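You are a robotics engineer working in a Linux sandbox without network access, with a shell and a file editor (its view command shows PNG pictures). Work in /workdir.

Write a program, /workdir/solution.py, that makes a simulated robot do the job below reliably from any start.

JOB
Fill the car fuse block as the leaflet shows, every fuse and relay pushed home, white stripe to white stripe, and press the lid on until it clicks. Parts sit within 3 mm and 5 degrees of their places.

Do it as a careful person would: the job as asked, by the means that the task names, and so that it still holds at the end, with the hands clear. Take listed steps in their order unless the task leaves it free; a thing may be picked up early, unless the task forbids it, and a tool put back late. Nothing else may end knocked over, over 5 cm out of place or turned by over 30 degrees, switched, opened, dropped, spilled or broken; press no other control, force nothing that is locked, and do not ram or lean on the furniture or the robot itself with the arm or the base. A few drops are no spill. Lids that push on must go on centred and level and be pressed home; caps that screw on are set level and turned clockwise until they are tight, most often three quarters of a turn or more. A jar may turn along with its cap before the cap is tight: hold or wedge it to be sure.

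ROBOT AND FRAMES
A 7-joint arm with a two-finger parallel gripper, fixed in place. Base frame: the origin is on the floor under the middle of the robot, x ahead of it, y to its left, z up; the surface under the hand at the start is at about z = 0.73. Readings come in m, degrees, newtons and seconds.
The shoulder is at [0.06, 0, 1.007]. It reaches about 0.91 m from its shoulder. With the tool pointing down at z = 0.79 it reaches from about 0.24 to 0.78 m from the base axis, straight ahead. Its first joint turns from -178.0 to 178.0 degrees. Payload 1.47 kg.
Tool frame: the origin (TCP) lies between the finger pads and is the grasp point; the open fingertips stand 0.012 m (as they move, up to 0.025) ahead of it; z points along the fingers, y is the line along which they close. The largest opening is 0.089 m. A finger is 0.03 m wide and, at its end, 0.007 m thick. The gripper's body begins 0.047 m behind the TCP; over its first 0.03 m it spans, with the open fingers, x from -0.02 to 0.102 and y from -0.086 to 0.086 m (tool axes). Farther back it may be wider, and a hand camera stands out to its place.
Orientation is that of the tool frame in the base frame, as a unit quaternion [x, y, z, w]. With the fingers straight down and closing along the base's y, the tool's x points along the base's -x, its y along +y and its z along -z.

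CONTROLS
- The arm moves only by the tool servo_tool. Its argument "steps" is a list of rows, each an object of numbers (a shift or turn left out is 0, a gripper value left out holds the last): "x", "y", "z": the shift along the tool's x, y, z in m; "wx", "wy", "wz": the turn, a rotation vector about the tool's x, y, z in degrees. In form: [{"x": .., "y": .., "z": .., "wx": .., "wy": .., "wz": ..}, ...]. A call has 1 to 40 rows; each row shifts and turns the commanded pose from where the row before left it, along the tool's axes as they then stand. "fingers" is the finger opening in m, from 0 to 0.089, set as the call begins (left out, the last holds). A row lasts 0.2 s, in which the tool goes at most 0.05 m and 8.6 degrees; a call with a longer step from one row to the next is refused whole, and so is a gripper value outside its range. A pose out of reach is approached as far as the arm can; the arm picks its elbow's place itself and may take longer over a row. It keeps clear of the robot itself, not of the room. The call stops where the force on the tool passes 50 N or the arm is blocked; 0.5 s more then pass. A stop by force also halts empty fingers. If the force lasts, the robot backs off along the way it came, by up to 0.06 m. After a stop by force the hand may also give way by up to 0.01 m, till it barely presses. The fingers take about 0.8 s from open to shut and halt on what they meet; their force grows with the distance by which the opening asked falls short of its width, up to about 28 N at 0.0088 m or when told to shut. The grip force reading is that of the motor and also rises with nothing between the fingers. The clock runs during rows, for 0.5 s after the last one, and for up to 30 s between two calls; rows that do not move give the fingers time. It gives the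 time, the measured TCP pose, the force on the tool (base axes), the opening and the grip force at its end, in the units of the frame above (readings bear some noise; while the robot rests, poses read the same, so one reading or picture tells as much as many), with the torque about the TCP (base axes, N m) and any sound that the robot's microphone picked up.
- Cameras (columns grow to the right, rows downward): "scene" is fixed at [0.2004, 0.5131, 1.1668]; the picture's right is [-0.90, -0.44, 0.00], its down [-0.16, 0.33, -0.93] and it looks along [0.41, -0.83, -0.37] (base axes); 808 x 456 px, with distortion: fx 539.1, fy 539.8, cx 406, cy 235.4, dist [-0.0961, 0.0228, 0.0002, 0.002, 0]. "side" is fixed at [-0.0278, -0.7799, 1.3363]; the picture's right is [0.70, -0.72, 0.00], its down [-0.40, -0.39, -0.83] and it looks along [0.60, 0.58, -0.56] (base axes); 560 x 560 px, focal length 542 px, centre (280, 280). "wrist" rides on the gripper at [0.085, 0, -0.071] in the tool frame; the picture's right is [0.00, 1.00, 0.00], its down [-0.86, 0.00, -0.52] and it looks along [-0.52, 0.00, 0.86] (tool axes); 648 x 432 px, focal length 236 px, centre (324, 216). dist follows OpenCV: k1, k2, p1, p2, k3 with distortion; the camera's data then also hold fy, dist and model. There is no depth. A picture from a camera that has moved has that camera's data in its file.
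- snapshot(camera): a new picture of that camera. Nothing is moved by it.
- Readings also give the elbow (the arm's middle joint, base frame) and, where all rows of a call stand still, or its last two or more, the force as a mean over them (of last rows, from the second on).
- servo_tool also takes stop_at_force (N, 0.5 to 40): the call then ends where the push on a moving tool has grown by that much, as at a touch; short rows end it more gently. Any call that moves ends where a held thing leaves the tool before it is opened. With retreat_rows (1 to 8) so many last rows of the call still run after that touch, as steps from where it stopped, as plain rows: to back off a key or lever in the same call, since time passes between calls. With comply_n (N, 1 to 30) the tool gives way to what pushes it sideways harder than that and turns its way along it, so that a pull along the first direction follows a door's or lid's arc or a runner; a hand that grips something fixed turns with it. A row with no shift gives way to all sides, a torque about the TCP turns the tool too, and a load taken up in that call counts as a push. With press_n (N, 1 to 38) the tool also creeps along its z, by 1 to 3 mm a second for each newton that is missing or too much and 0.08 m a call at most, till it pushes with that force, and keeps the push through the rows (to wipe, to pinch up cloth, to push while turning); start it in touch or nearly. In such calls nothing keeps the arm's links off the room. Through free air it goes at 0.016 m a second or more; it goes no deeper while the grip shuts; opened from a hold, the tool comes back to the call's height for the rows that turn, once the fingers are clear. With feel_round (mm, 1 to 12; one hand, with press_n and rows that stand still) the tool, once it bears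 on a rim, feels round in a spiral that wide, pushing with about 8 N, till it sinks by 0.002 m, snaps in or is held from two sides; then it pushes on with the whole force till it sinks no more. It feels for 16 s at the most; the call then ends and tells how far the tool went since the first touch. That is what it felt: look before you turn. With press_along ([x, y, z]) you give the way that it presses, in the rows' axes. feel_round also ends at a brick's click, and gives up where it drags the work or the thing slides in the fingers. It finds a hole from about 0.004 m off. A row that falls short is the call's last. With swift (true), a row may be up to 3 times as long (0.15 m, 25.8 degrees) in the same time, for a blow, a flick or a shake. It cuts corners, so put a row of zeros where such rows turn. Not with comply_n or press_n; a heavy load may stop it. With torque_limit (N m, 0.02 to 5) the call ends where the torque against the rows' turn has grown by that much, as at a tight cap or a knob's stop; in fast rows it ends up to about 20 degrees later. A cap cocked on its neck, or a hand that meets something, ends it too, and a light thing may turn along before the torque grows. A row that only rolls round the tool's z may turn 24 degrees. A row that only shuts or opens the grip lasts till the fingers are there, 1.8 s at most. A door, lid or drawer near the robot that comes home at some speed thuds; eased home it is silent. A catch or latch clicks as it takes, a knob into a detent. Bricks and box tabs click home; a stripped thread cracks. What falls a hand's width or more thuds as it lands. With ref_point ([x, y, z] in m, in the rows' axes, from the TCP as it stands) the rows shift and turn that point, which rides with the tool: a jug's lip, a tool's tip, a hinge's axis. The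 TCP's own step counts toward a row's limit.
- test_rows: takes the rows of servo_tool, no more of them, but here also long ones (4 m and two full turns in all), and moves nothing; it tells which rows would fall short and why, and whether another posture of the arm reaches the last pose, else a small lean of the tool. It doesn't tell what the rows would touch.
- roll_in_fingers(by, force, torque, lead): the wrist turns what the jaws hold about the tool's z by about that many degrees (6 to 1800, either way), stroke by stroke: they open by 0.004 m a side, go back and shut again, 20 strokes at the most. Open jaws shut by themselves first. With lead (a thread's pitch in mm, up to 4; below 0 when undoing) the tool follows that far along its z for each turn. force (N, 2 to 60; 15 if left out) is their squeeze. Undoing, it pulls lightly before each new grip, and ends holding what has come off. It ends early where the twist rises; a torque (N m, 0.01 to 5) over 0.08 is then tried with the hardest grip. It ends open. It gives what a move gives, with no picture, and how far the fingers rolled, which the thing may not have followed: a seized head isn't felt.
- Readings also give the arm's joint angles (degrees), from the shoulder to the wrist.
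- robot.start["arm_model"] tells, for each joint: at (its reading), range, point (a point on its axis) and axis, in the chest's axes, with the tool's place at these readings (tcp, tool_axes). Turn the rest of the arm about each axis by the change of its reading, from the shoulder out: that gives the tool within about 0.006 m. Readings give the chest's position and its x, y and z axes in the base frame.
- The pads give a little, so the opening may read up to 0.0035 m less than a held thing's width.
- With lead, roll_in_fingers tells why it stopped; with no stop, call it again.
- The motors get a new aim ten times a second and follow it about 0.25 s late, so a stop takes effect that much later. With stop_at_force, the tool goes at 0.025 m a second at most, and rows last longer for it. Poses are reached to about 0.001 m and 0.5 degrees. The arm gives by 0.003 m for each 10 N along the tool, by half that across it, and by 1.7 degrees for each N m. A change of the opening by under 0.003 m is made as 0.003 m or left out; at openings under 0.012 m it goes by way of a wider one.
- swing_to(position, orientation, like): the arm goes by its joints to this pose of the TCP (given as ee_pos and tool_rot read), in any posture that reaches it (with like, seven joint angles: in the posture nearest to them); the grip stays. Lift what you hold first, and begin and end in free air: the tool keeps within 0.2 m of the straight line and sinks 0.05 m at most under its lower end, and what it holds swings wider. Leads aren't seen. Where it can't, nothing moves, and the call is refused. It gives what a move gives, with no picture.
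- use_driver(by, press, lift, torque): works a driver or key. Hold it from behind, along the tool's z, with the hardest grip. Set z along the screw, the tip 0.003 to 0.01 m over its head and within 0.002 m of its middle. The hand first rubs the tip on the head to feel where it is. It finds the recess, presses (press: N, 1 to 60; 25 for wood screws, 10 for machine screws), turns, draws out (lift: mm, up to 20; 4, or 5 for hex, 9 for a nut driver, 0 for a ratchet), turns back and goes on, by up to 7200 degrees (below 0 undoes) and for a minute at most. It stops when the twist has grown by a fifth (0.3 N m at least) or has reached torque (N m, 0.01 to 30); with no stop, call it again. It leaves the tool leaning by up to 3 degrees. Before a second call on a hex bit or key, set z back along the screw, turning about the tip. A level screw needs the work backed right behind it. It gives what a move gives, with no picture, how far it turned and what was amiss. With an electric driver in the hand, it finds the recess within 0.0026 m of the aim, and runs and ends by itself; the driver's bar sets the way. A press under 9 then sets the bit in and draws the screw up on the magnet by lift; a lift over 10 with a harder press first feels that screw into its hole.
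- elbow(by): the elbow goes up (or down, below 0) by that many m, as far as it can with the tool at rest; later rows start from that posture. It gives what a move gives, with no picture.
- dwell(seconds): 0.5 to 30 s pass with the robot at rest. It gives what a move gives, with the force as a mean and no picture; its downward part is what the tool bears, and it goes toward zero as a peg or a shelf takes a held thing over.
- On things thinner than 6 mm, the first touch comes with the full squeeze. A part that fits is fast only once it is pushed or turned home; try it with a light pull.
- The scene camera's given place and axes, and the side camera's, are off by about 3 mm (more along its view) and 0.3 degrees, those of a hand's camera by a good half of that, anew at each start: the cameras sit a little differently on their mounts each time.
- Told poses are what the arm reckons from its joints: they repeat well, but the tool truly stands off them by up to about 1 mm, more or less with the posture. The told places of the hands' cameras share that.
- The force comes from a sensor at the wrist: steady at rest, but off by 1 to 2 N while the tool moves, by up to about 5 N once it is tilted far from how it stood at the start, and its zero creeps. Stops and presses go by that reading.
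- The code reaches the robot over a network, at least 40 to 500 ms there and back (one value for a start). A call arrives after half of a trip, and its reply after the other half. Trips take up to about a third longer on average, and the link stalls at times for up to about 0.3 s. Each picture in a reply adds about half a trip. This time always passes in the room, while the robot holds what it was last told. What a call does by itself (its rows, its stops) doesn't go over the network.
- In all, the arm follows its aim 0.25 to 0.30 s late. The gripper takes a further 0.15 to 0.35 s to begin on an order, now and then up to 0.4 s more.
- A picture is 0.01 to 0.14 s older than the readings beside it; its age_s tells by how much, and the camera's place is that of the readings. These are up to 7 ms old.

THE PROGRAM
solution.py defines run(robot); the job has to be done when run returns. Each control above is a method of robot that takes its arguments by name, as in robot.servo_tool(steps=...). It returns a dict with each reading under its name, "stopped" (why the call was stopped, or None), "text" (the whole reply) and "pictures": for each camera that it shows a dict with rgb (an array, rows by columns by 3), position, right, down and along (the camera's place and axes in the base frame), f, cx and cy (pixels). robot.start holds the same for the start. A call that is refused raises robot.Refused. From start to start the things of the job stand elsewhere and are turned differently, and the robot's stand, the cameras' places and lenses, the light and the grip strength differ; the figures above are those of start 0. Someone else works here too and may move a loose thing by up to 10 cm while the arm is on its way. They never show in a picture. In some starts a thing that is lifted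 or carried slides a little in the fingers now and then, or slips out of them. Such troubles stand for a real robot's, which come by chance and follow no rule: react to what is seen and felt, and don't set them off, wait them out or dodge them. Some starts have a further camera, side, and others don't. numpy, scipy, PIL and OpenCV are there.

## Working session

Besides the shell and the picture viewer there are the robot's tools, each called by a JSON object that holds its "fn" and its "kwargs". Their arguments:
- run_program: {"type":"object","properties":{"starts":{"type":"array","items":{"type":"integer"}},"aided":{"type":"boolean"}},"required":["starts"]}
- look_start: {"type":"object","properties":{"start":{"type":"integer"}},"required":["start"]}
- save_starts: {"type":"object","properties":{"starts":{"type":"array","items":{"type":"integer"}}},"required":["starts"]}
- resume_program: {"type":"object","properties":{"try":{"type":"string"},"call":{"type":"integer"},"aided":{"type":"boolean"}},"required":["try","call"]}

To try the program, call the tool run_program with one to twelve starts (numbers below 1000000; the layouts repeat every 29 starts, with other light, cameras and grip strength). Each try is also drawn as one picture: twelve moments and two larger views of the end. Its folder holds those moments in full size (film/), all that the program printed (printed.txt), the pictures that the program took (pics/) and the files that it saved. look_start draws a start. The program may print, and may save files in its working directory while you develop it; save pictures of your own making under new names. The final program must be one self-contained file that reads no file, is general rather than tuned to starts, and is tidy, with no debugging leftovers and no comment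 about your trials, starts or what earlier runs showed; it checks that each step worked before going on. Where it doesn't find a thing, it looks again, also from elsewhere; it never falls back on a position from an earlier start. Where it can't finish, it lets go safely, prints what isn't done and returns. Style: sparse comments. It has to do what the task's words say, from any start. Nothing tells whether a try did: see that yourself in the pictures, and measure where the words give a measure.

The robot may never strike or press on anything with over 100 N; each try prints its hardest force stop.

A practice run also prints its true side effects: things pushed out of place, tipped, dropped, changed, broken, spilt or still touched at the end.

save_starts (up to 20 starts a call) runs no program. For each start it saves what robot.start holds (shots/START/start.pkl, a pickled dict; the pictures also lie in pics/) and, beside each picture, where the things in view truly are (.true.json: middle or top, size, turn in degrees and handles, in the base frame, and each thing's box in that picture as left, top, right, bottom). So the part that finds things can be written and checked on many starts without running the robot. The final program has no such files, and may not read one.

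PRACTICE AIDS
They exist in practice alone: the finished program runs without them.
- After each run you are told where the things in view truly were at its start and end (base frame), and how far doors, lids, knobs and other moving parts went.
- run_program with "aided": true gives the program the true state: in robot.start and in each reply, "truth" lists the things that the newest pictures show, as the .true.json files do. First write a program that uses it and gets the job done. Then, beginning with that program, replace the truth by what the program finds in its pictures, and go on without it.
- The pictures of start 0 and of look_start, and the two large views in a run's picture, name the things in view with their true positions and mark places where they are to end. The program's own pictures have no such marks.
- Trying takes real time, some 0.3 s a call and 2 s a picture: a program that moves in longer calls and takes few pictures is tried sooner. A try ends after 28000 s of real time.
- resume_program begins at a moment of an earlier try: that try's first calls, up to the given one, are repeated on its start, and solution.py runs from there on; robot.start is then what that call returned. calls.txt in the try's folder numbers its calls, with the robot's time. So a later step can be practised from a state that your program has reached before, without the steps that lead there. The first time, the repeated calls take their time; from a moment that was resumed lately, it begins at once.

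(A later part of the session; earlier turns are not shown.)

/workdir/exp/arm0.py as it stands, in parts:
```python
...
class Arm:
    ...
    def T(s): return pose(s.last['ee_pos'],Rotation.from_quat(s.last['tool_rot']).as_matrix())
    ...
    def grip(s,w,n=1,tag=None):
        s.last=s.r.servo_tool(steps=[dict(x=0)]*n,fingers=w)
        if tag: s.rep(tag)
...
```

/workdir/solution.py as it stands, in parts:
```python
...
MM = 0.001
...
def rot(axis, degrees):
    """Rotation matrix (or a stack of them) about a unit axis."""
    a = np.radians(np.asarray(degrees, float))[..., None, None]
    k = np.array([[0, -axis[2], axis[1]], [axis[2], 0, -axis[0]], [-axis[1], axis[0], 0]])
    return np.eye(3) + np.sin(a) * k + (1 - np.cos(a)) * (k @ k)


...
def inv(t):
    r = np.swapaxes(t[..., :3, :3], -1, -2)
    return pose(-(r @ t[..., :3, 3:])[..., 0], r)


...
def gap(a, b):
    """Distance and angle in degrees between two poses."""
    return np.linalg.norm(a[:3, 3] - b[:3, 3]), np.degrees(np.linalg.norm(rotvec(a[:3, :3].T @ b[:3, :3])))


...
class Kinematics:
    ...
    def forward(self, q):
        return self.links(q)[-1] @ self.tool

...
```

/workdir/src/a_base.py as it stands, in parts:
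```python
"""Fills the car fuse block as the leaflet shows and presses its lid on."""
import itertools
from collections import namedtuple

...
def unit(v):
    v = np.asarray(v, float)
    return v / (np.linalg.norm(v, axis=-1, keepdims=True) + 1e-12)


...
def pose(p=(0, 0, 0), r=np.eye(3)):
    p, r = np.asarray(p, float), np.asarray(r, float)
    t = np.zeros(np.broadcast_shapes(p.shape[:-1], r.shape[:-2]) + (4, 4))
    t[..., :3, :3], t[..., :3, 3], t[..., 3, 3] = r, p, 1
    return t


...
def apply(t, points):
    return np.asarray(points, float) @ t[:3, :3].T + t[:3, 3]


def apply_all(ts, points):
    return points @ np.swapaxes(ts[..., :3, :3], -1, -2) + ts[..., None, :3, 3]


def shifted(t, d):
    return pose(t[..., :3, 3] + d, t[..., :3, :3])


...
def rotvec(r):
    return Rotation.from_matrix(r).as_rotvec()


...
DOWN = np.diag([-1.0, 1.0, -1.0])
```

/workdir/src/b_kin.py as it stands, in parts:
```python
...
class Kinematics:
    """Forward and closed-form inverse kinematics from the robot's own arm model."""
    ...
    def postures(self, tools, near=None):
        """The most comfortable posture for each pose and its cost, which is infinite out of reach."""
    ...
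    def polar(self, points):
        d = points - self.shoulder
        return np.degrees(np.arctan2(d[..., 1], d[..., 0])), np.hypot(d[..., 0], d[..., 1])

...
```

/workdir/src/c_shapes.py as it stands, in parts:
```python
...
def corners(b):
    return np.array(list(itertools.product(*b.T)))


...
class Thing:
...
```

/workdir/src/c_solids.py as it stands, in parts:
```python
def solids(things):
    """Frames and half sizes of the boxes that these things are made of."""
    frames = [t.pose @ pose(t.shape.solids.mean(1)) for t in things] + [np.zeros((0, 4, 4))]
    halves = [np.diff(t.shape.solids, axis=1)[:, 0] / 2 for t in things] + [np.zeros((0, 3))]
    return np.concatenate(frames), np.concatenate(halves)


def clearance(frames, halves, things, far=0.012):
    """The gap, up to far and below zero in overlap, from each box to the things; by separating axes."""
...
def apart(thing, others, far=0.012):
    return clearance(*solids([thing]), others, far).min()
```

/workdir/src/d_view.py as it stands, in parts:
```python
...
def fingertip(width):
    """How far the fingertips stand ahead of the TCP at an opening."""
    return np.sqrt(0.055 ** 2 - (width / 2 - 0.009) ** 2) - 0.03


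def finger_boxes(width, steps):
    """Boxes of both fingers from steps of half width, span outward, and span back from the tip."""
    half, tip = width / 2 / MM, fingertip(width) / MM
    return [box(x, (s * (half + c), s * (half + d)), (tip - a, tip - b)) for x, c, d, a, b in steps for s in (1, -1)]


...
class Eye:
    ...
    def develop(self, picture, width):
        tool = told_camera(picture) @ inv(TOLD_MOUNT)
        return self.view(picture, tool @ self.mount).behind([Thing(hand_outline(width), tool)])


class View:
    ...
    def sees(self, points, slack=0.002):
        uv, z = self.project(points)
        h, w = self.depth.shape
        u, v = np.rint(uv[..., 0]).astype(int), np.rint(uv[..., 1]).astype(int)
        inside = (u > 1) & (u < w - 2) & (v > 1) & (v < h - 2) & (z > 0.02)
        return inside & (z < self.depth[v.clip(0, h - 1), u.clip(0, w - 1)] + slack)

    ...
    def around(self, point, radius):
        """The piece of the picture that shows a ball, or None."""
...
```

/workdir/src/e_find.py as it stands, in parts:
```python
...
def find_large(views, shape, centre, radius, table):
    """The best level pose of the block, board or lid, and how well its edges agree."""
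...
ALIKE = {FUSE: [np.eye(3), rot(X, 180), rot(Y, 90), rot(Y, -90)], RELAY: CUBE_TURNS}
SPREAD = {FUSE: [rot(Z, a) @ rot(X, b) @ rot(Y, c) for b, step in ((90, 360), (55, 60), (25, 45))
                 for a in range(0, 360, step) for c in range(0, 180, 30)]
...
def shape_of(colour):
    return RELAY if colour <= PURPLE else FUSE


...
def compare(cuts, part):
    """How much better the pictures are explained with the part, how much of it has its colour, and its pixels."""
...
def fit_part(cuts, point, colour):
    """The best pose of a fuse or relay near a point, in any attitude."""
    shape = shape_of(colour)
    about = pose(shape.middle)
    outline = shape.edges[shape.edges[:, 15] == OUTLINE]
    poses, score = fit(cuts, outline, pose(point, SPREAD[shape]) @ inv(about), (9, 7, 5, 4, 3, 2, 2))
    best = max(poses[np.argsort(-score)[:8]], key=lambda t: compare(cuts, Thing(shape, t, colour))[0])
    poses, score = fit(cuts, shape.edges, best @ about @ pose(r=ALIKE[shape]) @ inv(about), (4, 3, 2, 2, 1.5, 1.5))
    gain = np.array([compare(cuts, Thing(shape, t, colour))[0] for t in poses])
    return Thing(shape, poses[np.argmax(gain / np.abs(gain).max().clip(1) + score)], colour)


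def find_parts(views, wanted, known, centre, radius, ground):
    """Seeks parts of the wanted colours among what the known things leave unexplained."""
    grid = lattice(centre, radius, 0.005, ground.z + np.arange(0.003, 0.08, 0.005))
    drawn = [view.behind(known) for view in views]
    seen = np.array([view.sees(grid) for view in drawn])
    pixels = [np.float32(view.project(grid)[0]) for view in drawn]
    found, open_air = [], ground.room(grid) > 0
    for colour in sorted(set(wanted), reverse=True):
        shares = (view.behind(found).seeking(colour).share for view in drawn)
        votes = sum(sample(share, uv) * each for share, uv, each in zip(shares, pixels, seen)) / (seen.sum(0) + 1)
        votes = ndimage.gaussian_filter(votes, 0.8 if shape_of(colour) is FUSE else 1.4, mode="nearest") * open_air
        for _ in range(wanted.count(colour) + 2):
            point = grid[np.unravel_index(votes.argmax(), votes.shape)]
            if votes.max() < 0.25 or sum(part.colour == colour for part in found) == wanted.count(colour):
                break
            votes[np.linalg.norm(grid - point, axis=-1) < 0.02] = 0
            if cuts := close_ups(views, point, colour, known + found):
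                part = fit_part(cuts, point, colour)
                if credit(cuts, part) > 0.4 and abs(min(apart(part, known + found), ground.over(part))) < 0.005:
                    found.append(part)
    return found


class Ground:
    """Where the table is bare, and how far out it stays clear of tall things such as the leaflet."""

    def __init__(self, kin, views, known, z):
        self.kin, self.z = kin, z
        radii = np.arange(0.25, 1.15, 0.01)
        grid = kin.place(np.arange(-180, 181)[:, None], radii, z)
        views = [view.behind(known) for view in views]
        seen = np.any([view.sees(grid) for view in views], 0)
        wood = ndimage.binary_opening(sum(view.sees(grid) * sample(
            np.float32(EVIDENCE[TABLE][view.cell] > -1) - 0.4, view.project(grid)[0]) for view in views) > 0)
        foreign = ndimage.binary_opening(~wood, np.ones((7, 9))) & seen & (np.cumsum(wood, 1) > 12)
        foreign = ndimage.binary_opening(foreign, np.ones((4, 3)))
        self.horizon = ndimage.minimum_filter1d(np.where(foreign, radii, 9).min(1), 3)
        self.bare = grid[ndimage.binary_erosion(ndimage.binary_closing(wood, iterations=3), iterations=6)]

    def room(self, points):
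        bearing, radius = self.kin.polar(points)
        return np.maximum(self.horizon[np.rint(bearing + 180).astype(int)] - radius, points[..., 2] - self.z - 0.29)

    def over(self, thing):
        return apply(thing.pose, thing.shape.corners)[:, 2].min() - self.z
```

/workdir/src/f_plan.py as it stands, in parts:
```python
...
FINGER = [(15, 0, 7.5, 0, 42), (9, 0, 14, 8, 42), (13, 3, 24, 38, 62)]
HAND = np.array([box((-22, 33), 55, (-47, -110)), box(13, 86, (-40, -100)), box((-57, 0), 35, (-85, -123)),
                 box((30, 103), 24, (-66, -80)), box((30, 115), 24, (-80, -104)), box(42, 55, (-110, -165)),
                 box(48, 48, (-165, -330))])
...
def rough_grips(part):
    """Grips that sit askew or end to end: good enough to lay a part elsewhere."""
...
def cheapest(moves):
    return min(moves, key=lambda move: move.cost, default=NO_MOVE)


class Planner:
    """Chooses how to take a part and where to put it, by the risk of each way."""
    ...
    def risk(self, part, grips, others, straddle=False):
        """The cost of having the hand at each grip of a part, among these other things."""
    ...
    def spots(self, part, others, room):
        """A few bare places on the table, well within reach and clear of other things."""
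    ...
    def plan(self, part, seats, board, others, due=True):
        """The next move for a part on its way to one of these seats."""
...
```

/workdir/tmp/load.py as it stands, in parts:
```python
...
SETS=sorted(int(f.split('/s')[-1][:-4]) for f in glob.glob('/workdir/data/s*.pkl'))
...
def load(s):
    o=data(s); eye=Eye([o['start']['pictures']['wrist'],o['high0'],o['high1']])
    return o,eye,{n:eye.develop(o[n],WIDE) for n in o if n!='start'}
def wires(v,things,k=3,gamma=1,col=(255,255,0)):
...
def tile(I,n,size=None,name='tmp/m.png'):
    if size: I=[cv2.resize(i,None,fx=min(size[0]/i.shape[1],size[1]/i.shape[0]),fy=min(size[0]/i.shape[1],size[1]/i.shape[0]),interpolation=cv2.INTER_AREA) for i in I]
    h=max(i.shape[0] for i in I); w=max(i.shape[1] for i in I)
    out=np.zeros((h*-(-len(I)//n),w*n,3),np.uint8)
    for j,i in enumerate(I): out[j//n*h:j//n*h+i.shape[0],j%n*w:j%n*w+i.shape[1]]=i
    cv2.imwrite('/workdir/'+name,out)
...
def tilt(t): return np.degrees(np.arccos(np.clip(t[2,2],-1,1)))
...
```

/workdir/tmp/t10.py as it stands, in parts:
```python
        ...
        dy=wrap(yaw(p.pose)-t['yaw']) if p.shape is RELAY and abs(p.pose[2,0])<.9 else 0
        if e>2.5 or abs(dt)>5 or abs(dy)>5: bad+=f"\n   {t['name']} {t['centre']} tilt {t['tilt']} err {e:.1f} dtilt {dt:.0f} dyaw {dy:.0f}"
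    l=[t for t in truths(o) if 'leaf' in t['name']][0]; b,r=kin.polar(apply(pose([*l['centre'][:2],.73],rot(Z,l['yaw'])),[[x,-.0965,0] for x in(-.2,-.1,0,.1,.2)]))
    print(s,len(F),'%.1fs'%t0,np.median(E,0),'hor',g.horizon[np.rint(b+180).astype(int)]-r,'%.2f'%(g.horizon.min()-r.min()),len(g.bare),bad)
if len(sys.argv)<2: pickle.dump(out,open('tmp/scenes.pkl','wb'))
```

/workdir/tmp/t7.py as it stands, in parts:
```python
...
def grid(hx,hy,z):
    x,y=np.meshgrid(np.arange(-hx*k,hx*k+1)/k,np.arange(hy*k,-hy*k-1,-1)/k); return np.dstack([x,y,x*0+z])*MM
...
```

View /workdir/tmp/m.png

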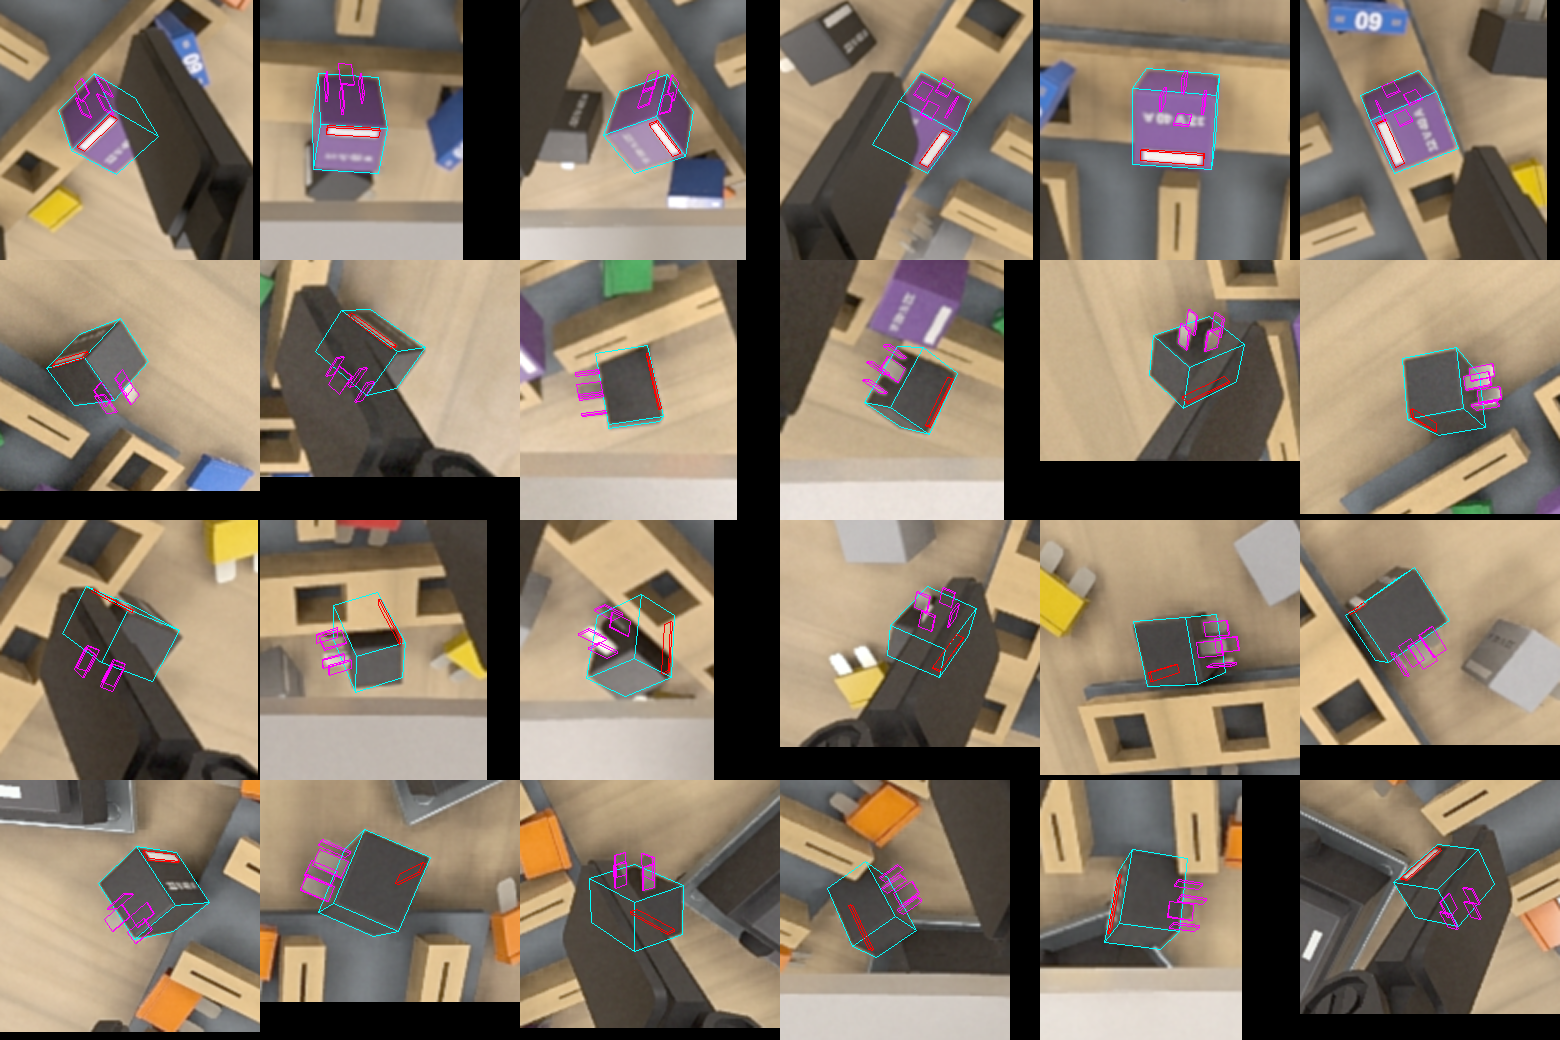

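```bash
cd /workdir && python3 - <<'E'
c=open('src/e_find.py').read()
a=c.index("    poses, score = fit(cuts, shape.edges, best @ about");b=c.index("def find_parts(")
c=c[:a]+'''    for changes in (pose(r=ALIKE[shape]), JOGS):
        poses, score = fit(cuts, shape.edges, best @ about @ changes @ inv(about), (4, 3, 2, 2, 1.5, 1.5))
        gain = np.array([compare(cuts, Thing(shape, t, colour))[0] for t in poses])
        best = poses[np.argmax(gain / np.abs(gain).max().clip(1) + score)]
    return Thing(shape, best, colour)


def plausible(part, others, ground):
    """Whether a part rests on something and its body is inside nothing."""
    body, blades = clearance(*solids([part]), others)
    return min(body, blades, ground.over(part)) < 0.005 and min(body, ground.over(part)) > -0.004


'''+c[b:]
c=c.replace("abs(min(apart(part, known + found), ground.over(part))) < 0.005","plausible(part, known + found, ground)")
c=c.replace("SPREAD = {FUSE","JOGS = pose(r=[rot(unit(axis), 14) for axis in itertools.product((0, -1, 1), repeat=3)])\nSPREAD = {FUSE")
c=c.replace('''        foreign = ndimage.binary_opening(~wood, np.ones((7, 9)))''','''        points = grid.reshape(-1, 3)
        taken = clearance(pose(points), 0 * points, known, 0.03).reshape(seen.shape) < 0.03
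        foreign = ndimage.binary_opening(~wood & ~taken, np.ones((7, 9)))''')
open('src/e_find.py','w').write(c)
E
sed -i 's/ or abs(dy)>5:/ or abs(wrap(2*dy))>10:/; s/,g.horizon\[np.rint(b+180).astype(int)\]-r,/,/' tmp/t10.py; python3 tmp/t10.py
cat > tmp/t14.py <<'E'
exec(open('/workdir/tmp/load.py').read())
sc=pickle.load(open('tmp/scenes.pkl','rb'))
ROWS=[(RELAY_ROW,(GREY,BLACK,BLACK,PURPLE)),(FUSE_ROWS[0],(GREEN,RED,YELLOW,ORANGE)),(FUSE_ROWS[1],(YELLOW,ORANGE,BLUE,GREEN))]
print({k:len(v) for k,v in zip('FRL',GRIPS.values())})
def lean(T): return int(round(np.degrees(np.arccos(np.clip(-T[2,2],-1,1)))*(1 if T[2,0]>-.01 else -1)))
for s in map(int,sys.argv[1:] or SETS):
    big,parts,kd,hor,bare=sc[s]; kin=Kinematics.__new__(Kinematics); kin.__dict__=kd
    g=Ground.__new__(Ground); g.kin,g.z,g.horizon,g.bare=kin,.73,hor,bare
    block,board,lid=K=[Thing(sh,t) for sh,t in zip((FUSE_BLOCK,BOARD,LID),big)]
    P=[Thing(shape_of(c),p,c) for c,p in parts]; done=[]; pl=Planner(kin,g); log=[]; t0=time.time()
    for y,cols in ROWS:
        seats=[(c,block.pose@pose(np.array([x,y,40])*MM)) for x,c in zip(COLUMNS,cols)]
        for it in range(14):
            if not seats: break
            m=cheapest(pl.plan(p,S,board,[t for t in K+P+done if t is not p]) for p in P for S in [[t for c,t in seats if c==p.colour]] if S)
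            if not m.part: log.append('FAIL'+str([NAMES[c] for c,_ in seats])); break
            log.append(f"{NAMES[m.part.colour][:3]}:{m.kind}{m.cost:.1f}"+(f"({lean(m.part.pose@m.grip['hold'])},{lean(m.target@m.grip['hold'])})" if m.cost>.6 else ''))
            m.part.pose=m.target
            if m.kind=='seat': P.remove(m.part); done.append(m.part); seats=[(c,t) for c,t in seats if gap(t,m.target)[0]>.01]
    for it in range(3):
        m=pl.plan(lid,[block.pose@pose([0,0,.033])],board,[block,board]+done)
        if not m.part: log.append('LIDFAIL'); break
        log.append(f"lid:{m.kind}{m.cost:.1f}({lean(m.part.pose@m.grip['hold'])},{lean(m.target@m.grip['hold'])})"); lid.pose=m.target
        if m.kind=='seat': break
    print(s,'%.0fs'%(time.time()-t0),len(log),*[l for l in log if '(' in l or 'FAIL' in l],flush=True)
E
python3 tmp/t14.py 0 1 2
```

```text
0 12 4.4s [0.8  0.41] hor -0.20 3042 
1 12 4.9s [1.52 0.44] hor -0.12 3203 
2 12 4.5s [0.91 0.51] hor -0.16 2876 
   black cube relay [0.432, 0.431, 0.744] tilt 90 err 0.8 dtilt 5 dyaw 0
3 12 4.9s [0.98 0.75] hor -0.16 3432 
4 12 4.7s [0.99 1.15] hor -0.21 2891 
5 12 4.4s [0.67 0.57] hor -0.16 2819 
8 12 4.3s [0.99 0.29] hor -0.12 3031 
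9 12 4.4s [0.64 0.62] hor 0.02 3268 
10 12 4.7s [0.76 0.67] hor -0.15 3070 
11 12 4.7s [0.81 0.94] hor -0.14 3175 
12 12 4.3s [0.8  1.18] hor -0.13 2992 
13 12 4.6s [0.81 0.51] hor -0.18 3084 
16 12 4.4s [1.49 0.4 ] hor -0.16 2824 
18 12 4.4s [1.15 0.63] hor -0.16 2721 
20 12 5.4s [0.62 1.16] hor -0.16 2997 
21 12 4.8s [1.31 0.53] hor -0.23 2992 
22 12 4.5s [0.58 0.74] hor -0.15 2985 
23 12 4.7s [1.12 0.42] hor -0.20 2971 
{'F': 16276, 'R': 15656, 'L': 13543}
0 23s 28 bla:stand1.2(51,-40) pur:stand1.3(-30,60) gre:stand1.3(53,-40) bla:stand1.6(-20,70) ora:hole1.9(47,-40) gre:rest3.0(13,-10) gre:hole1.7(60,-30) red:rest4.4(-2,0) red:hole1.7(60,-30) yel:hole1.8(47,-40) ora:hole2.1(59,-40) blu:rest2.9(1,-10) blu:hole1.7(60,-30) gre:rest3.2(3,0) gre:hole1.8(60,-30) lid:seat0.1(0,0)
1 14s 21 pur:stand1.3(50,-40) gre:stand1.4(60,-30) bla:rest2.6(0,0) bla:stand1.2(60,-30) bla:rest2.9(60,-30) bla:stand1.2(60,-30) yel:hole2.2(-28,60) red:rest3.1(-7,-20) red:hole1.7(60,-30) blu:hole1.7(55,-30) FAIL['yellow', 'orange', 'green'] lid:seat0.1(0,0)
2 29s 24 gre:stand1.2(50,-40) pur:stand1.5(63,-30) bla:rest2.7(-11,-10) bla:stand1.2(60,-30) bla:rest2.9(6,0) bla:stand1.2(60,-30) yel:hole1.8(58,-30) ora:hole2.4(60,-40) FAIL['green', 'red'] blu:seat1.4(-37,10) ora:rest3.0(-14,-10) ora:hole1.7(60,-30) yel:hole3.2(36,-50) FAIL['green'] lid:rest1.8(70,70) lid:seat0.1(0,0)
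```

```bash
cd /workdir && cat > tmp/t12.py <<'E'
exec(open('/workdir/tmp/load.py').read())
sc=pickle.load(open('tmp/scenes.pkl','rb')); I=[]
src=open('src/e_find.py').read(); exec(src[src.index('class Ground'):].replace("        self.horizon =","        self.m=wood,seen,foreign,taken\n        self.horizon ="))
for s in (0,4,21):
    o,eye,V=load(s); known=[Thing(sh,t) for sh,t in zip((FUSE_BLOCK,BOARD,LID),sc[s][0])]
    g=Ground(Kinematics(o['start']),list(V.values()),known,.73); wood,seen,foreign,taken=g.m
    im=np.zeros(wood.shape+(3,),np.uint8); im[seen]=120; im[taken]=(200,100,0); im[wood]=(100,160,200); im[foreign]=(0,0,255)
    I.append(cv2.resize(im[70:340].transpose(1,0,2)[::-1],None,fx=4,fy=3,interpolation=0))
tile(I,1)
E
python3 tmp/t12.py
```

```text
(no output)
```

View /workdir/tmp/m.png

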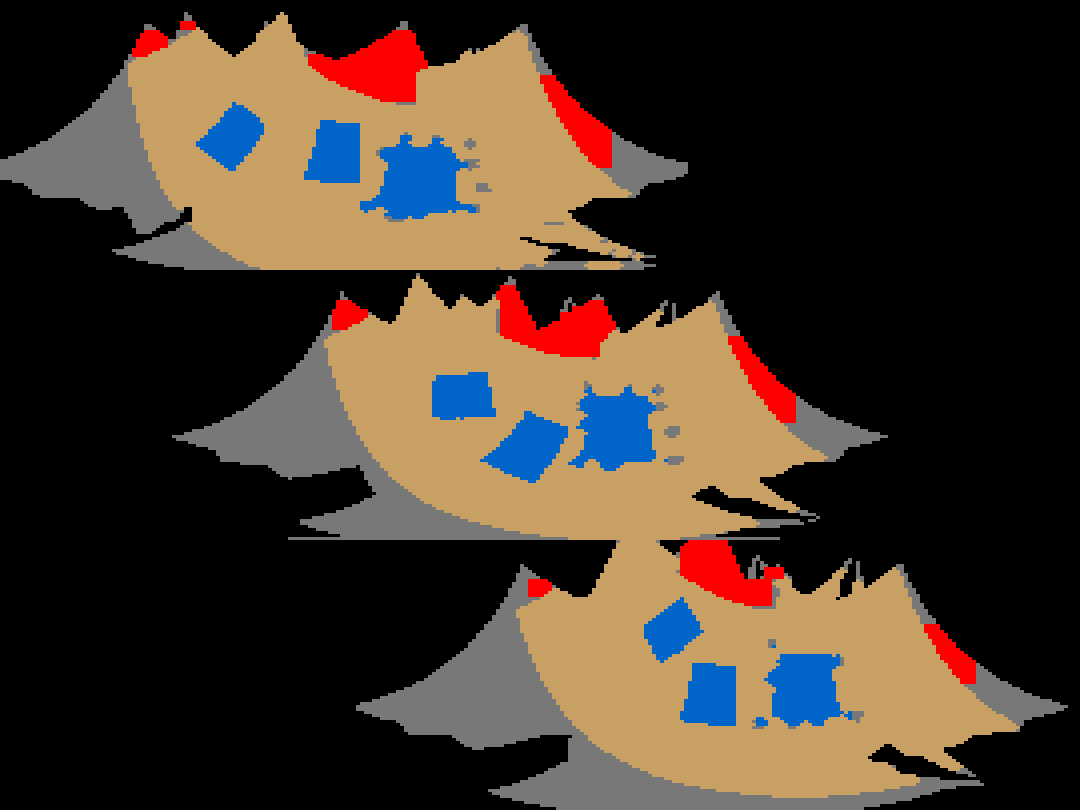

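```bash
cd /workdir && cat >> tmp/load.py <<'E'
def scene(s):
    big,parts,kd,hor,bare=pickle.load(open('/workdir/tmp/scenes.pkl','rb'))[s]; kin=Kinematics.__new__(Kinematics); kin.__dict__=kd
    g=Ground.__new__(Ground); g.kin,g.z,g.horizon,g.bare=kin,.73,hor,bare
    return kin,g,[Thing(sh,t) for sh,t in zip((FUSE_BLOCK,BOARD,LID),big)],[Thing(shape_of(c),p,c) for c,p in parts]
E
cat > tmp/t15.py <<'E'
exec(open('/workdir/tmp/load.py').read())
from multiprocessing import Pool
def work(s):
    kin,g,K,P=scene(s); pl=Planner(kin,g); out=[]
    for i,p in enumerate(P):
        r=[]
        for others in (K,K+[t for t in P if t is not p]):
            G=GRIPS[p.shape]; c=(G['cost']+pl.risk(p,G,others)).min()
            if c>.8: G=rough_grips(p); c=min(c,(G['cost']+pl.risk(p,G,others,True)).min())
            r.append(c)
        out.append((s,i,*r))
    return out
with Pool(2) as pool: L=np.array(sum(pool.map(work,SETS),[]))
print(np.histogram(L[:,2].clip(0,9),[0,.3,.6,1,1.5,2,3,10])[0],np.histogram(L[:,3].clip(0,9),[0,.3,.6,1,1.5,2,3,10])[0])
I=[]
for s,i,a,b in L[np.argsort(-L[:,2])[:24]]:
    kin,g,K,P=scene(int(s)); p=P[int(i)]; o,eye,V=load(int(s))
    v=max([V[k] for k in V if k[0]=='r'],key=lambda v:unit(v.camera[:3,3]-p.middle)[2]+v.sees(p.middle+corners(box(25,25,1))).mean()).around(p.middle,.04)
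    im=wires(v,[p],250/max(v.depth.shape),.8); cv2.putText(im,'%d/%d %.1f r%.2f t%d'%(s,i,a,kin.polar(p.middle)[1],tilt(p.pose)),(2,14),0,.5,(0,0,255),1); I.append(im)
tile(I,6)
E
export OMP_NUM_THREADS=1; time python3 tmp/t15.py
```

```text
[107  39  14   9   5   1  41] [103  39  15   8   4   2  45]
real	0m37.662s
user	1m5.942s
sys	0m2.168s
```

View /workdir/tmp/m.png

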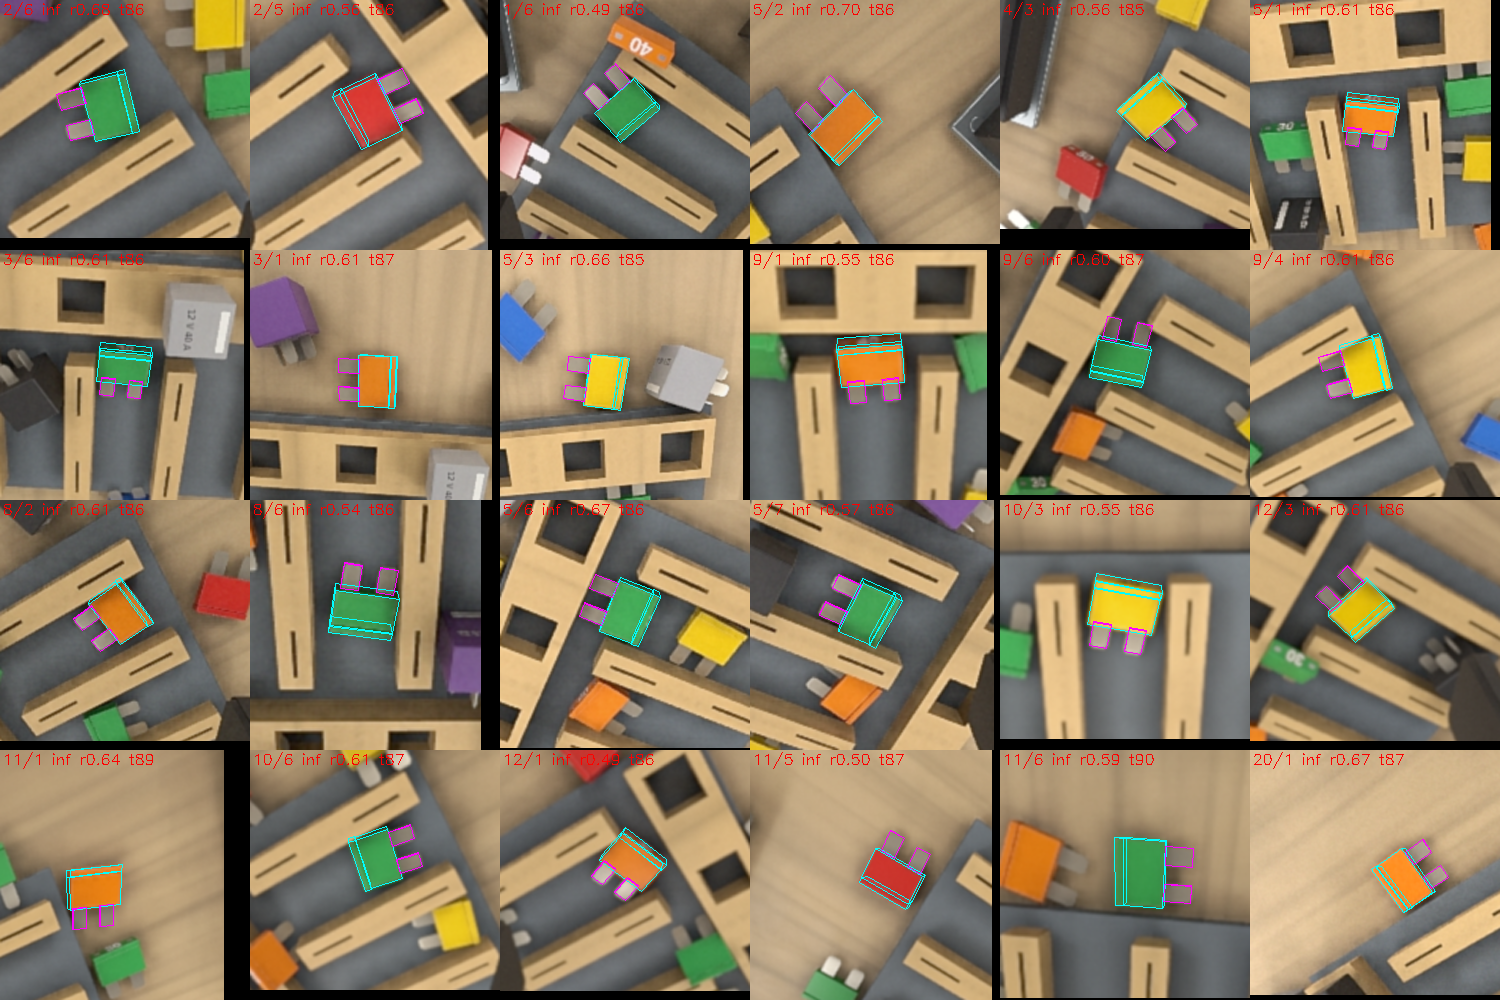

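```bash
cd /workdir
cat > src/g_arm.py <<'E'


# ---------------------------------------------------------------- moving

TRAVEL_HEIGHT = 0.095


class Snag(Exception):
    """A step did not go as planned."""


class Arm:
    """Moves the robot and keeps track of the pose it was last told to take."""

    def __init__(self, robot):
        self.robot, self.state, self.kin = robot, robot.start, Kinematics(robot.start)
        self.aim = self.tool
        self.ground = self.load = None
        self.heard = False

    @property
    def tool(self):
        return pose(self.state["ee_pos"], Rotation.from_quat(self.state["tool_rot"]).as_matrix())

    @property
    def joints(self):
        return np.array(self.state["joint angles"], float)

    @property
    def width(self):
        return self.state["grip_width"]

    @property
    def force(self):
        return np.array(self.state.get("mean force", self.state["wrist_force"]), float)

    def move(self, *legs, still=0, **options):
        """Goes straight through (pose, length of a row) legs; tells whether it got to the end."""
        rows, at = [], self.aim
        for target, step in legs:
            distance, angle = gap(at, target)
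            n = int(max(1, np.ceil(distance / step), np.ceil(angle / 8)))
            turn = rotvec(at[:3, :3].T @ target[:3, :3]) / n
            for i in range(n):
                shift = (target - at)[:3, 3] @ at[:3, :3] @ Rotation.from_rotvec(i * turn).as_matrix() / n
                rows.append(dict(zip(("x", "y", "z", "wx", "wy", "wz"), np.r_[shift, np.degrees(turn)].tolist())))
            at = target
        rows += [{"x": 0.0}] * still
        for i in range(0, len(rows), 40):
            self.state = self.robot.servo_tool(steps=rows[i:i + 40], **options)
            self.heard |= bool(re.search("heard:.*(snap|click)", self.state["text"]))
            if self.state["stopped"]:
                self.aim = pose(self.state["ee_pos"], at[:3, :3] if gap(at, self.tool)[1] < 3 else self.tool[:3, :3])
                return False
        self.aim = at
        return True

    def shift(self, by, step=0.02, **options):
        return self.move((shifted(self.aim, by), step), **options)

    def fingers(self, width):
        self.move(still=1, fingers=float(min(width, 0.089)))

    def outline(self):
        points = [corners(b) for b in [*finger_boxes(self.width, FINGER), *HAND]]
        if self.load:
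            points.append(apply(self.load.pose, self.load.shape.corners))
        return np.vstack(points)

    def above(self, tool):
        """The pose over this one where the hand and its load pass over everything on the table."""
        low = apply(tool, self.outline())[:, 2].min() - self.ground.z
        return shifted(tool, max(0.0, TRAVEL_HEIGHT - low) * Z)

    def rise(self, step=0.02):
        self.move((self.above(shifted(self.aim, 0.005 * Z)), step))

    def safe(self, way):
        """Whether joint moves through these postures keep the hand high and off tall things."""
        for a, b in zip(way, way[1:]):
            tools = self.kin.forward(np.linspace(a, b, 17))
            path, points = tools[:, :3, 3], apply_all(tools, self.outline())
            if np.abs(path - np.linspace(path[0], path[-1], 17)).max() > 0.12:
                return False
            if self.ground:
                for room in (points[..., 2].min(1) - self.ground.z - 0.085, self.ground.room(points).min(1)):
                    if room.min() < min(0, room[0] - 0.005, room[-1] - 0.005):
                        return False
        return True

    def swing(self, target):
        (goal,), (cost,) = self.kin.postures(target[None], self.joints)
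        if not np.isfinite(cost):
            raise Snag("a pose is out of reach")
        for lift, stops in ((0, ()), (4, (0.5,)), (10, (0.5,)), (12, (0.2, 0.8)), (22, (0, 0.5, 1)), (35, (0, 0.3, 0.7, 1))):
            way = [self.joints + s * (goal - self.joints) - lift * np.eye(7)[1] for s in stops] + [goal]
            if self.safe([self.joints] + way):
                with contextlib.suppress(self.robot.Refused):
                    for q in way:
                        self.swing_joints(target if q is goal else self.kin.forward(q), q)
                    return
        raise Snag("the arm finds no way")

    def swing_joints(self, target, posture):
        self.state = self.robot.swing_to(position=target[:3, 3].tolist(), like=posture.tolist(),
                                         orientation=Rotation.from_matrix(target[:3, :3]).as_quat().tolist())
        self.aim = target
        if gap(target, self.tool)[0] > 0.006:
            self.aim = self.tool
            raise Snag("the arm was held up")
E
cat > src/h_bench.py <<'E'


# ---------------------------------------------------------------- keeping track of the table

TABLE_HEIGHT = 0.73
LEAFLET = [(RELAY_ROW, (GREY, BLACK, BLACK, PURPLE)),
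           (FUSE_ROWS[0], (GREEN, RED, YELLOW, ORANGE)),
           (FUSE_ROWS[1], (YELLOW, ORANGE, BLUE, GREEN))]
SURE = {FUSE_BLOCK: 0.25, BOARD: 0.25, LID: 0.16}


class Bench:
    """What is where on the table, as the wrist camera last showed it."""

    def __init__(self, arm):
        self.arm, self.kin = arm, arm.kin
        self.large, self.loose, self.seated = {}, [], {}
        self.z, self.eye, self.looks = TABLE_HEIGHT, None, 0

    def socket(self, row, column):
        return self.large[FUSE_BLOCK].pose @ pose(np.array([COLUMNS[column], LEAFLET[row][0], BLOCK_TOP]) * MM)

    def things(self, *but):
        for place, part in self.seated.items():
            part.pose = self.socket(*place)
        return [t for t in [*self.large.values(), *self.seated.values(), *self.loose] if t not in but]

    def missing(self):
        wanted = Counter(colour for _, colours in LEAFLET for colour in colours)
        return list((wanted - Counter(t.colour for t in self.things())).elements())

    def picture(self):
        return self.arm.robot.snapshot(camera="wrist")["pictures"]["wrist"]

    def look(self):
        return self.eye.develop(self.picture(), self.arm.width)

    def face(self, point, side, offset, height, lean):
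        """Brings the camera over a point, offset to one side of it as far as the arm reaches."""
        bearing, radius = self.kin.polar(point)
        outward, turn = rot(Z, bearing) @ X, rot(Z, bearing + side + 180) @ DOWN @ rot(Y, lean)
        camera = np.r_[point[:2], self.z + height] + offset * rot(Z, side) @ outward
        backs = np.arange(0, 0.3, 0.02) * (1 if radius > 0.45 else -1)
        tools = pose(camera - backs[:, None] * outward, rot(np.cross(outward, Z), backs * 150) @ turn)
        tools = tools @ pose(-MOUNT[:3, 3])
        good = self.kin.postures(tools)[1] < 0.4
        if self.arm.ground:
            good &= self.arm.ground.room(apply_all(tools, self.arm.outline())).min(1) > 0
        for name, other in self.arm.robot.start["pictures"].items():
            if name != "wrist":
                good &= np.linalg.norm(tools[:, :2, 3] - other["position"][:2], axis=1) > 0.22
        with contextlib.suppress(Snag):
            if good.any():
                self.arm.swing(self.arm.above(tools[good][0]) if self.arm.ground else tools[good][0])
                return True
        return False

    def look_round(self, point, sides=None, offset=0.09, height=0.18):
        self.looks += 1
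        if sides is None:
            sides = np.array([-115, 0, 115]) + (0, 30, -30)[self.looks % 3]
        sides = sorted(sides, reverse=bool(self.arm.joints[6] < 0))
        return [self.look() for side in sides if self.face(point, side, offset, height, 10)]

    def overview(self, bearing):
        return [self.picture()] if self.face(self.kin.place(bearing, 0.53, 0), 0, 0, 0.42, 31) else []

    def survey(self):
        """Finds the block, the board, the lid, the bare table and the parts."""
        scene = self.arm.robot.start["pictures"]["scene"]
        at, along = np.array(scene["position"]), np.array(scene["along"])
        bearing = self.kin.polar(at + along * (self.z - at[2]) / along[2])[0]
        pictures = [p for turn in (-25, 0, 25) for p in self.overview(bearing + turn)]
        self.eye = Eye(pictures or [self.picture()])
        for turn in (0, -55, 55, -85, 85, -115, 115):
            pictures += self.overview(bearing + turn) if turn else []
            views = [self.eye.develop(p, WIDE) for p in pictures]
            for shape in SURE.keys() - self.large.keys():
                thing, score = find_large(views, shape, self.kin.place(bearing + turn, 0.6, 0), 0.6, self.z)
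                if score > SURE[shape]:
                    self.large[shape] = thing
            if len(self.large) == len(SURE):
                break
        else:
            raise Snag("the block, the board and the lid were not all found")
        lid, block, board = (self.large[shape] for shape in (LID, FUSE_BLOCK, BOARD))
        views += self.locate(lid) + self.locate(block)
        self.arm.ground = Ground(self.kin, views, self.things(), self.z)
        ring = self.look_round(board.middle, range(-150, 151, 60), 0.13, 0.19)
        board.pose = fit(ring, BOARD.edges, board.pose[None], (5, 3, 2, 1.5, 1.5), LEVEL)[0][0]
        self.z = board.pose[2, 3]
        self.arm.ground = Ground(self.kin, views + ring, self.things(), self.z)
        self.loose = find_parts(ring, self.missing(), self.things(), board.middle, 0.25, self.arm.ground)

    def locate(self, thing):
        """Finds the block, board or lid anew round where it was."""
        for height in (0.25, 0.36):
            views = self.look_round(thing.middle, (-50, 50), -0.03, height)
            if views:
                found, score = find_large(views, thing.shape, thing.middle, height - 0.1, self.z)
                if score > 0.8 * SURE[thing.shape]:
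                    thing.pose = found.pose
                    return views
        raise Snag("the block, board or lid is not to be seen")

    def recount(self, point, radius=0.06):
        """Finds the parts round a point anew, and any that are missing nearby."""
        views = self.look_round(point)
        if views:
            self.loose = [part for part in self.loose if np.linalg.norm((part.middle - point)[:2]) > radius]
            self.loose += find_parts(views, self.missing(), self.things(), point, 0.17, self.arm.ground)
E
sed -i 's/^import itertools$/import contextlib\nimport itertools\nimport re/; s/from collections import namedtuple/from collections import Counter, namedtuple/' src/a_base.py
cat > exp/dev.py <<'E'


# DEV ONLY
import pickle,sys,time,os
np.set_printoptions(precision=1,suppress=True,linewidth=200)
LOG=open('log.txt','w'); PICS=[]; TRUTH=[]
def log(*a): print(*a,file=LOG,flush=True)
def tilt(t): return np.degrees(np.arccos(np.clip(t[2,2],-1,1)))
def yaw(t): return np.degrees(np.arctan2(t[1,0],t[0,0]))
def bboxc(th):
    c=th.shape.corners; return apply(th.pose,(c.min(0)+c.max(0))/2)
def name(t): return {FUSE_BLOCK:'block',BOARD:'board',LID:'lid'}.get(t.shape) or NAMES[t.colour]
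Thing.__repr__=lambda t:f"<{name(t)} {bboxc(t)*1000} t{tilt(t.pose):.0f} y{yaw(t.pose):.0f}>"
class Spy:
    def __init__(s,r): s.r=r; s.start=r.start; s.Refused=r.Refused; s.w=.0888
    def __getattr__(s,n):
        def call(**k):
            f=sys._getframe(1); st=[]
            while f and len(st)<4:
                if f.f_code.co_name not in('move','swing_joints','picture','<listcomp>','shift','traced'): st.append(f.f_code.co_name)
                f=f.f_back
            st='<'.join(st[:2])
            try: r=getattr(s.r,n)(**k)
            except s.r.Refused as e: log('   REFUSED',n,st,e); raise
            if n=='snapshot':
                p=dict(r['pictures'][k['camera']]); p['rgb']=None; p['w']=s.w; p['truth']=r.get('truth'); PICS.append(p); log('   pic',len(PICS),st); TRUTH[:]=r.get('truth') or []
            else:
                s.w=r['grip_width']; o={a:(round(b,4) if isinstance(b,float) else b) for a,b in k.items() if a not in('steps','position','orientation','like')}
                log('  ',r['time_s'],st,o or '',np.array(r['ee_pos'])*1000,'F',np.array(r.get('mean force',r['wrist_force'])),'w %.1f'%(s.w*1000),(r['stopped'] or '')[:60],*[l for l in r['text'].split('\n') if l.startswith('heard')])
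            return r
        return call
def truth(word,near=None):
    return [(t['name'],t['centre'],t['yaw'],t['tilt'],t['foot_top_z']) for t in TRUTH if word in t['name'] and (near is None or np.linalg.norm(np.array(t['centre'])[:2]-near[:2])<.06)]
_run=run
def run(robot):
    try: _run(Spy(robot))
    finally: pickle.dump(PICS,open('pics.pkl','wb'))
E
cat > exp/e5.py <<'E'

def run(robot):
    a=Arm(robot); b=Bench(a); b.survey(); log(b.z,b.things()); pl=Planner(a.kin,a.ground)
    board=b.large[BOARD]; ex=board.pose[:3,0]
    def local(p): return apply(inv(board.pose),p.middle)*1000
    def flat(y,at):
        y=unit(y*[1,1,0]); T=pose(at,np.array([np.c_[np.cross(s*y,-Z),s*y,-Z] for s in(1,-1)]))
        return T[a.kin.postures(T)[1].argmin()]
    for p in [p for p in b.loose if p.shape is FUSE and abs(local(p)[0])<80 and abs(local(p)[1])<70 and local(p)[2]<15 and tilt(p.pose)>80]:
        log('PART',p,local(p)); nm=NAMES[p.colour]
        if local(p)[0]<-10:
            T=flat(ex,p.middle+(.004+fingertip(0))*Z); a.swing(a.above(T)); a.fingers(0); b.look(); log(truth(nm,p.middle),truth('board'))
            a.move((shifted(T,.006*Z),.02),(shifted(T,-.006*Z),.0015),stop_at_force=3)
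            a.shift(-.001*Z,still=2)
            for i in range(3): a.shift(.012*ex,.003,still=2)
            a.rise(); a.fingers(WIDE); b.look(); log(truth(nm,p.middle),truth('board'))
            b.recount(p.middle+.03*ex); p=min([t for t in b.loose if t.colour==p.colour],key=lambda t:np.linalg.norm(t.middle-p.middle)); log('DRAGGED',p,local(p))
        T=flat(p.pose[:3,2],np.r_[bboxc(p)[:2],b.z+.009+fingertip(.034)])
        a.swing(a.above(T)); a.fingers(.042)
        a.move((shifted(T,.006*Z),.02),(shifted(T,-.004*Z),.0015),stop_at_force=3); log('depth',(a.tool-T)[:3,3]*1000)
        a.shift(.0015*Z,still=2); a.fingers(0); a.rise(); b.look(); log(truth(nm,p.middle))
        spot,_=next(pl.spots(p,b.things(p),.09)); U=pose(np.r_[spot[:2],T[2,3]-.007],T[:3,:3])
        a.swing(a.above(U)); a.move((U,.02),still=1); a.fingers(.045); a.rise(); b.look(); log(truth(nm,spot)); p.pose=U@inv(T)@p.pose
E
cat > mk.sh <<'E'
#!/bin/bash
cd /workdir; cat src/*.py "$@" > solution.py; python3 -c "import ast;ast.parse(open('solution.py').read())"; wc -l solution.py
E
chmod +x mk.sh; ./mk.sh exp/e5.py exp/dev.py
```

```text
1192 solution.py
```

{"fn": "run_program", "kwargs": {"starts": [9], "aided": true}}

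```text
start 9: the program ran to its end; ended at 172 s after 97 calls; force stops 0; side effects: none; picture: runs/010_start9/film.png
truly, at the start (base frame, m): car fuse block middle [0.507, -0.292, 0.75], turned 1.0 degrees; green maxi fuse middle [0.662, 0.026, 0.743], turned 108.0 degrees; red maxi fuse middle [0.743, 0.035, 0.734], turned 39.0 degrees; yellow maxi fuse middle [0.495, 0.094, 0.738], turned -97.0 degrees; orange maxi fuse middle [0.605, 0.015, 0.743], turned -175.0 degrees; yellow maxi fuse middle [0.668, -0.064, 0.743], turned -13.0 degrees; orange maxi fuse middle [0.735, -0.095, 0.734], turned -45.0 degrees; blue maxi fuse middle [0.588, -0.122, 0.734], turned -144.0 degrees; green maxi fuse middle [0.549, 0.029, 0.75], turned 90.0 degrees; grey cube relay middle [0.554, 0.129, 0.744], turned 43.0 degrees; black cube relay middle [0.649, 0.119, 0.744], turned -34.0 degrees; black cube relay middle [0.713, 0.11, 0.744], turned -9.0 degrees; purple cube relay middle [0.489, -0.02, 0.746], turned 178.0 degrees; fuse block lid middle [0.609, -0.519, 0.758], turned 63.0 degrees
truly, at the end (base frame, m): car fuse block middle [0.507, -0.292, 0.75], turned 1.0 degrees; green maxi fuse middle [0.663, 0.023, 0.743], turned 107.0 degrees; red maxi fuse middle [0.743, 0.035, 0.734], turned 39.0 degrees; yellow maxi fuse middle [0.494, 0.094, 0.738], turned -98.0 degrees; orange maxi fuse middle [0.576, 0.24, 0.734], turned -176.0 degrees; yellow maxi fuse middle [0.668, -0.066, 0.743], turned -13.0 degrees; orange maxi fuse middle [0.735, -0.095, 0.734], turned -45.0 degrees; blue maxi fuse middle [0.588, -0.122, 0.734], turned -144.0 degrees; green maxi fuse middle [0.549, 0.024, 0.743], turned 90.0 degrees; grey cube relay middle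 [0.554, 0.129, 0.744], turned 43.0 degrees; black cube relay middle [0.649, 0.119, 0.744], turned -34.0 degrees; black cube relay middle [0.713, 0.11, 0.744], turned -9.0 degrees; purple cube relay middle [0.489, -0.021, 0.746], turned 177.0 degrees; fuse block lid middle [0.609, -0.519, 0.758], turned 63.0 degrees
```

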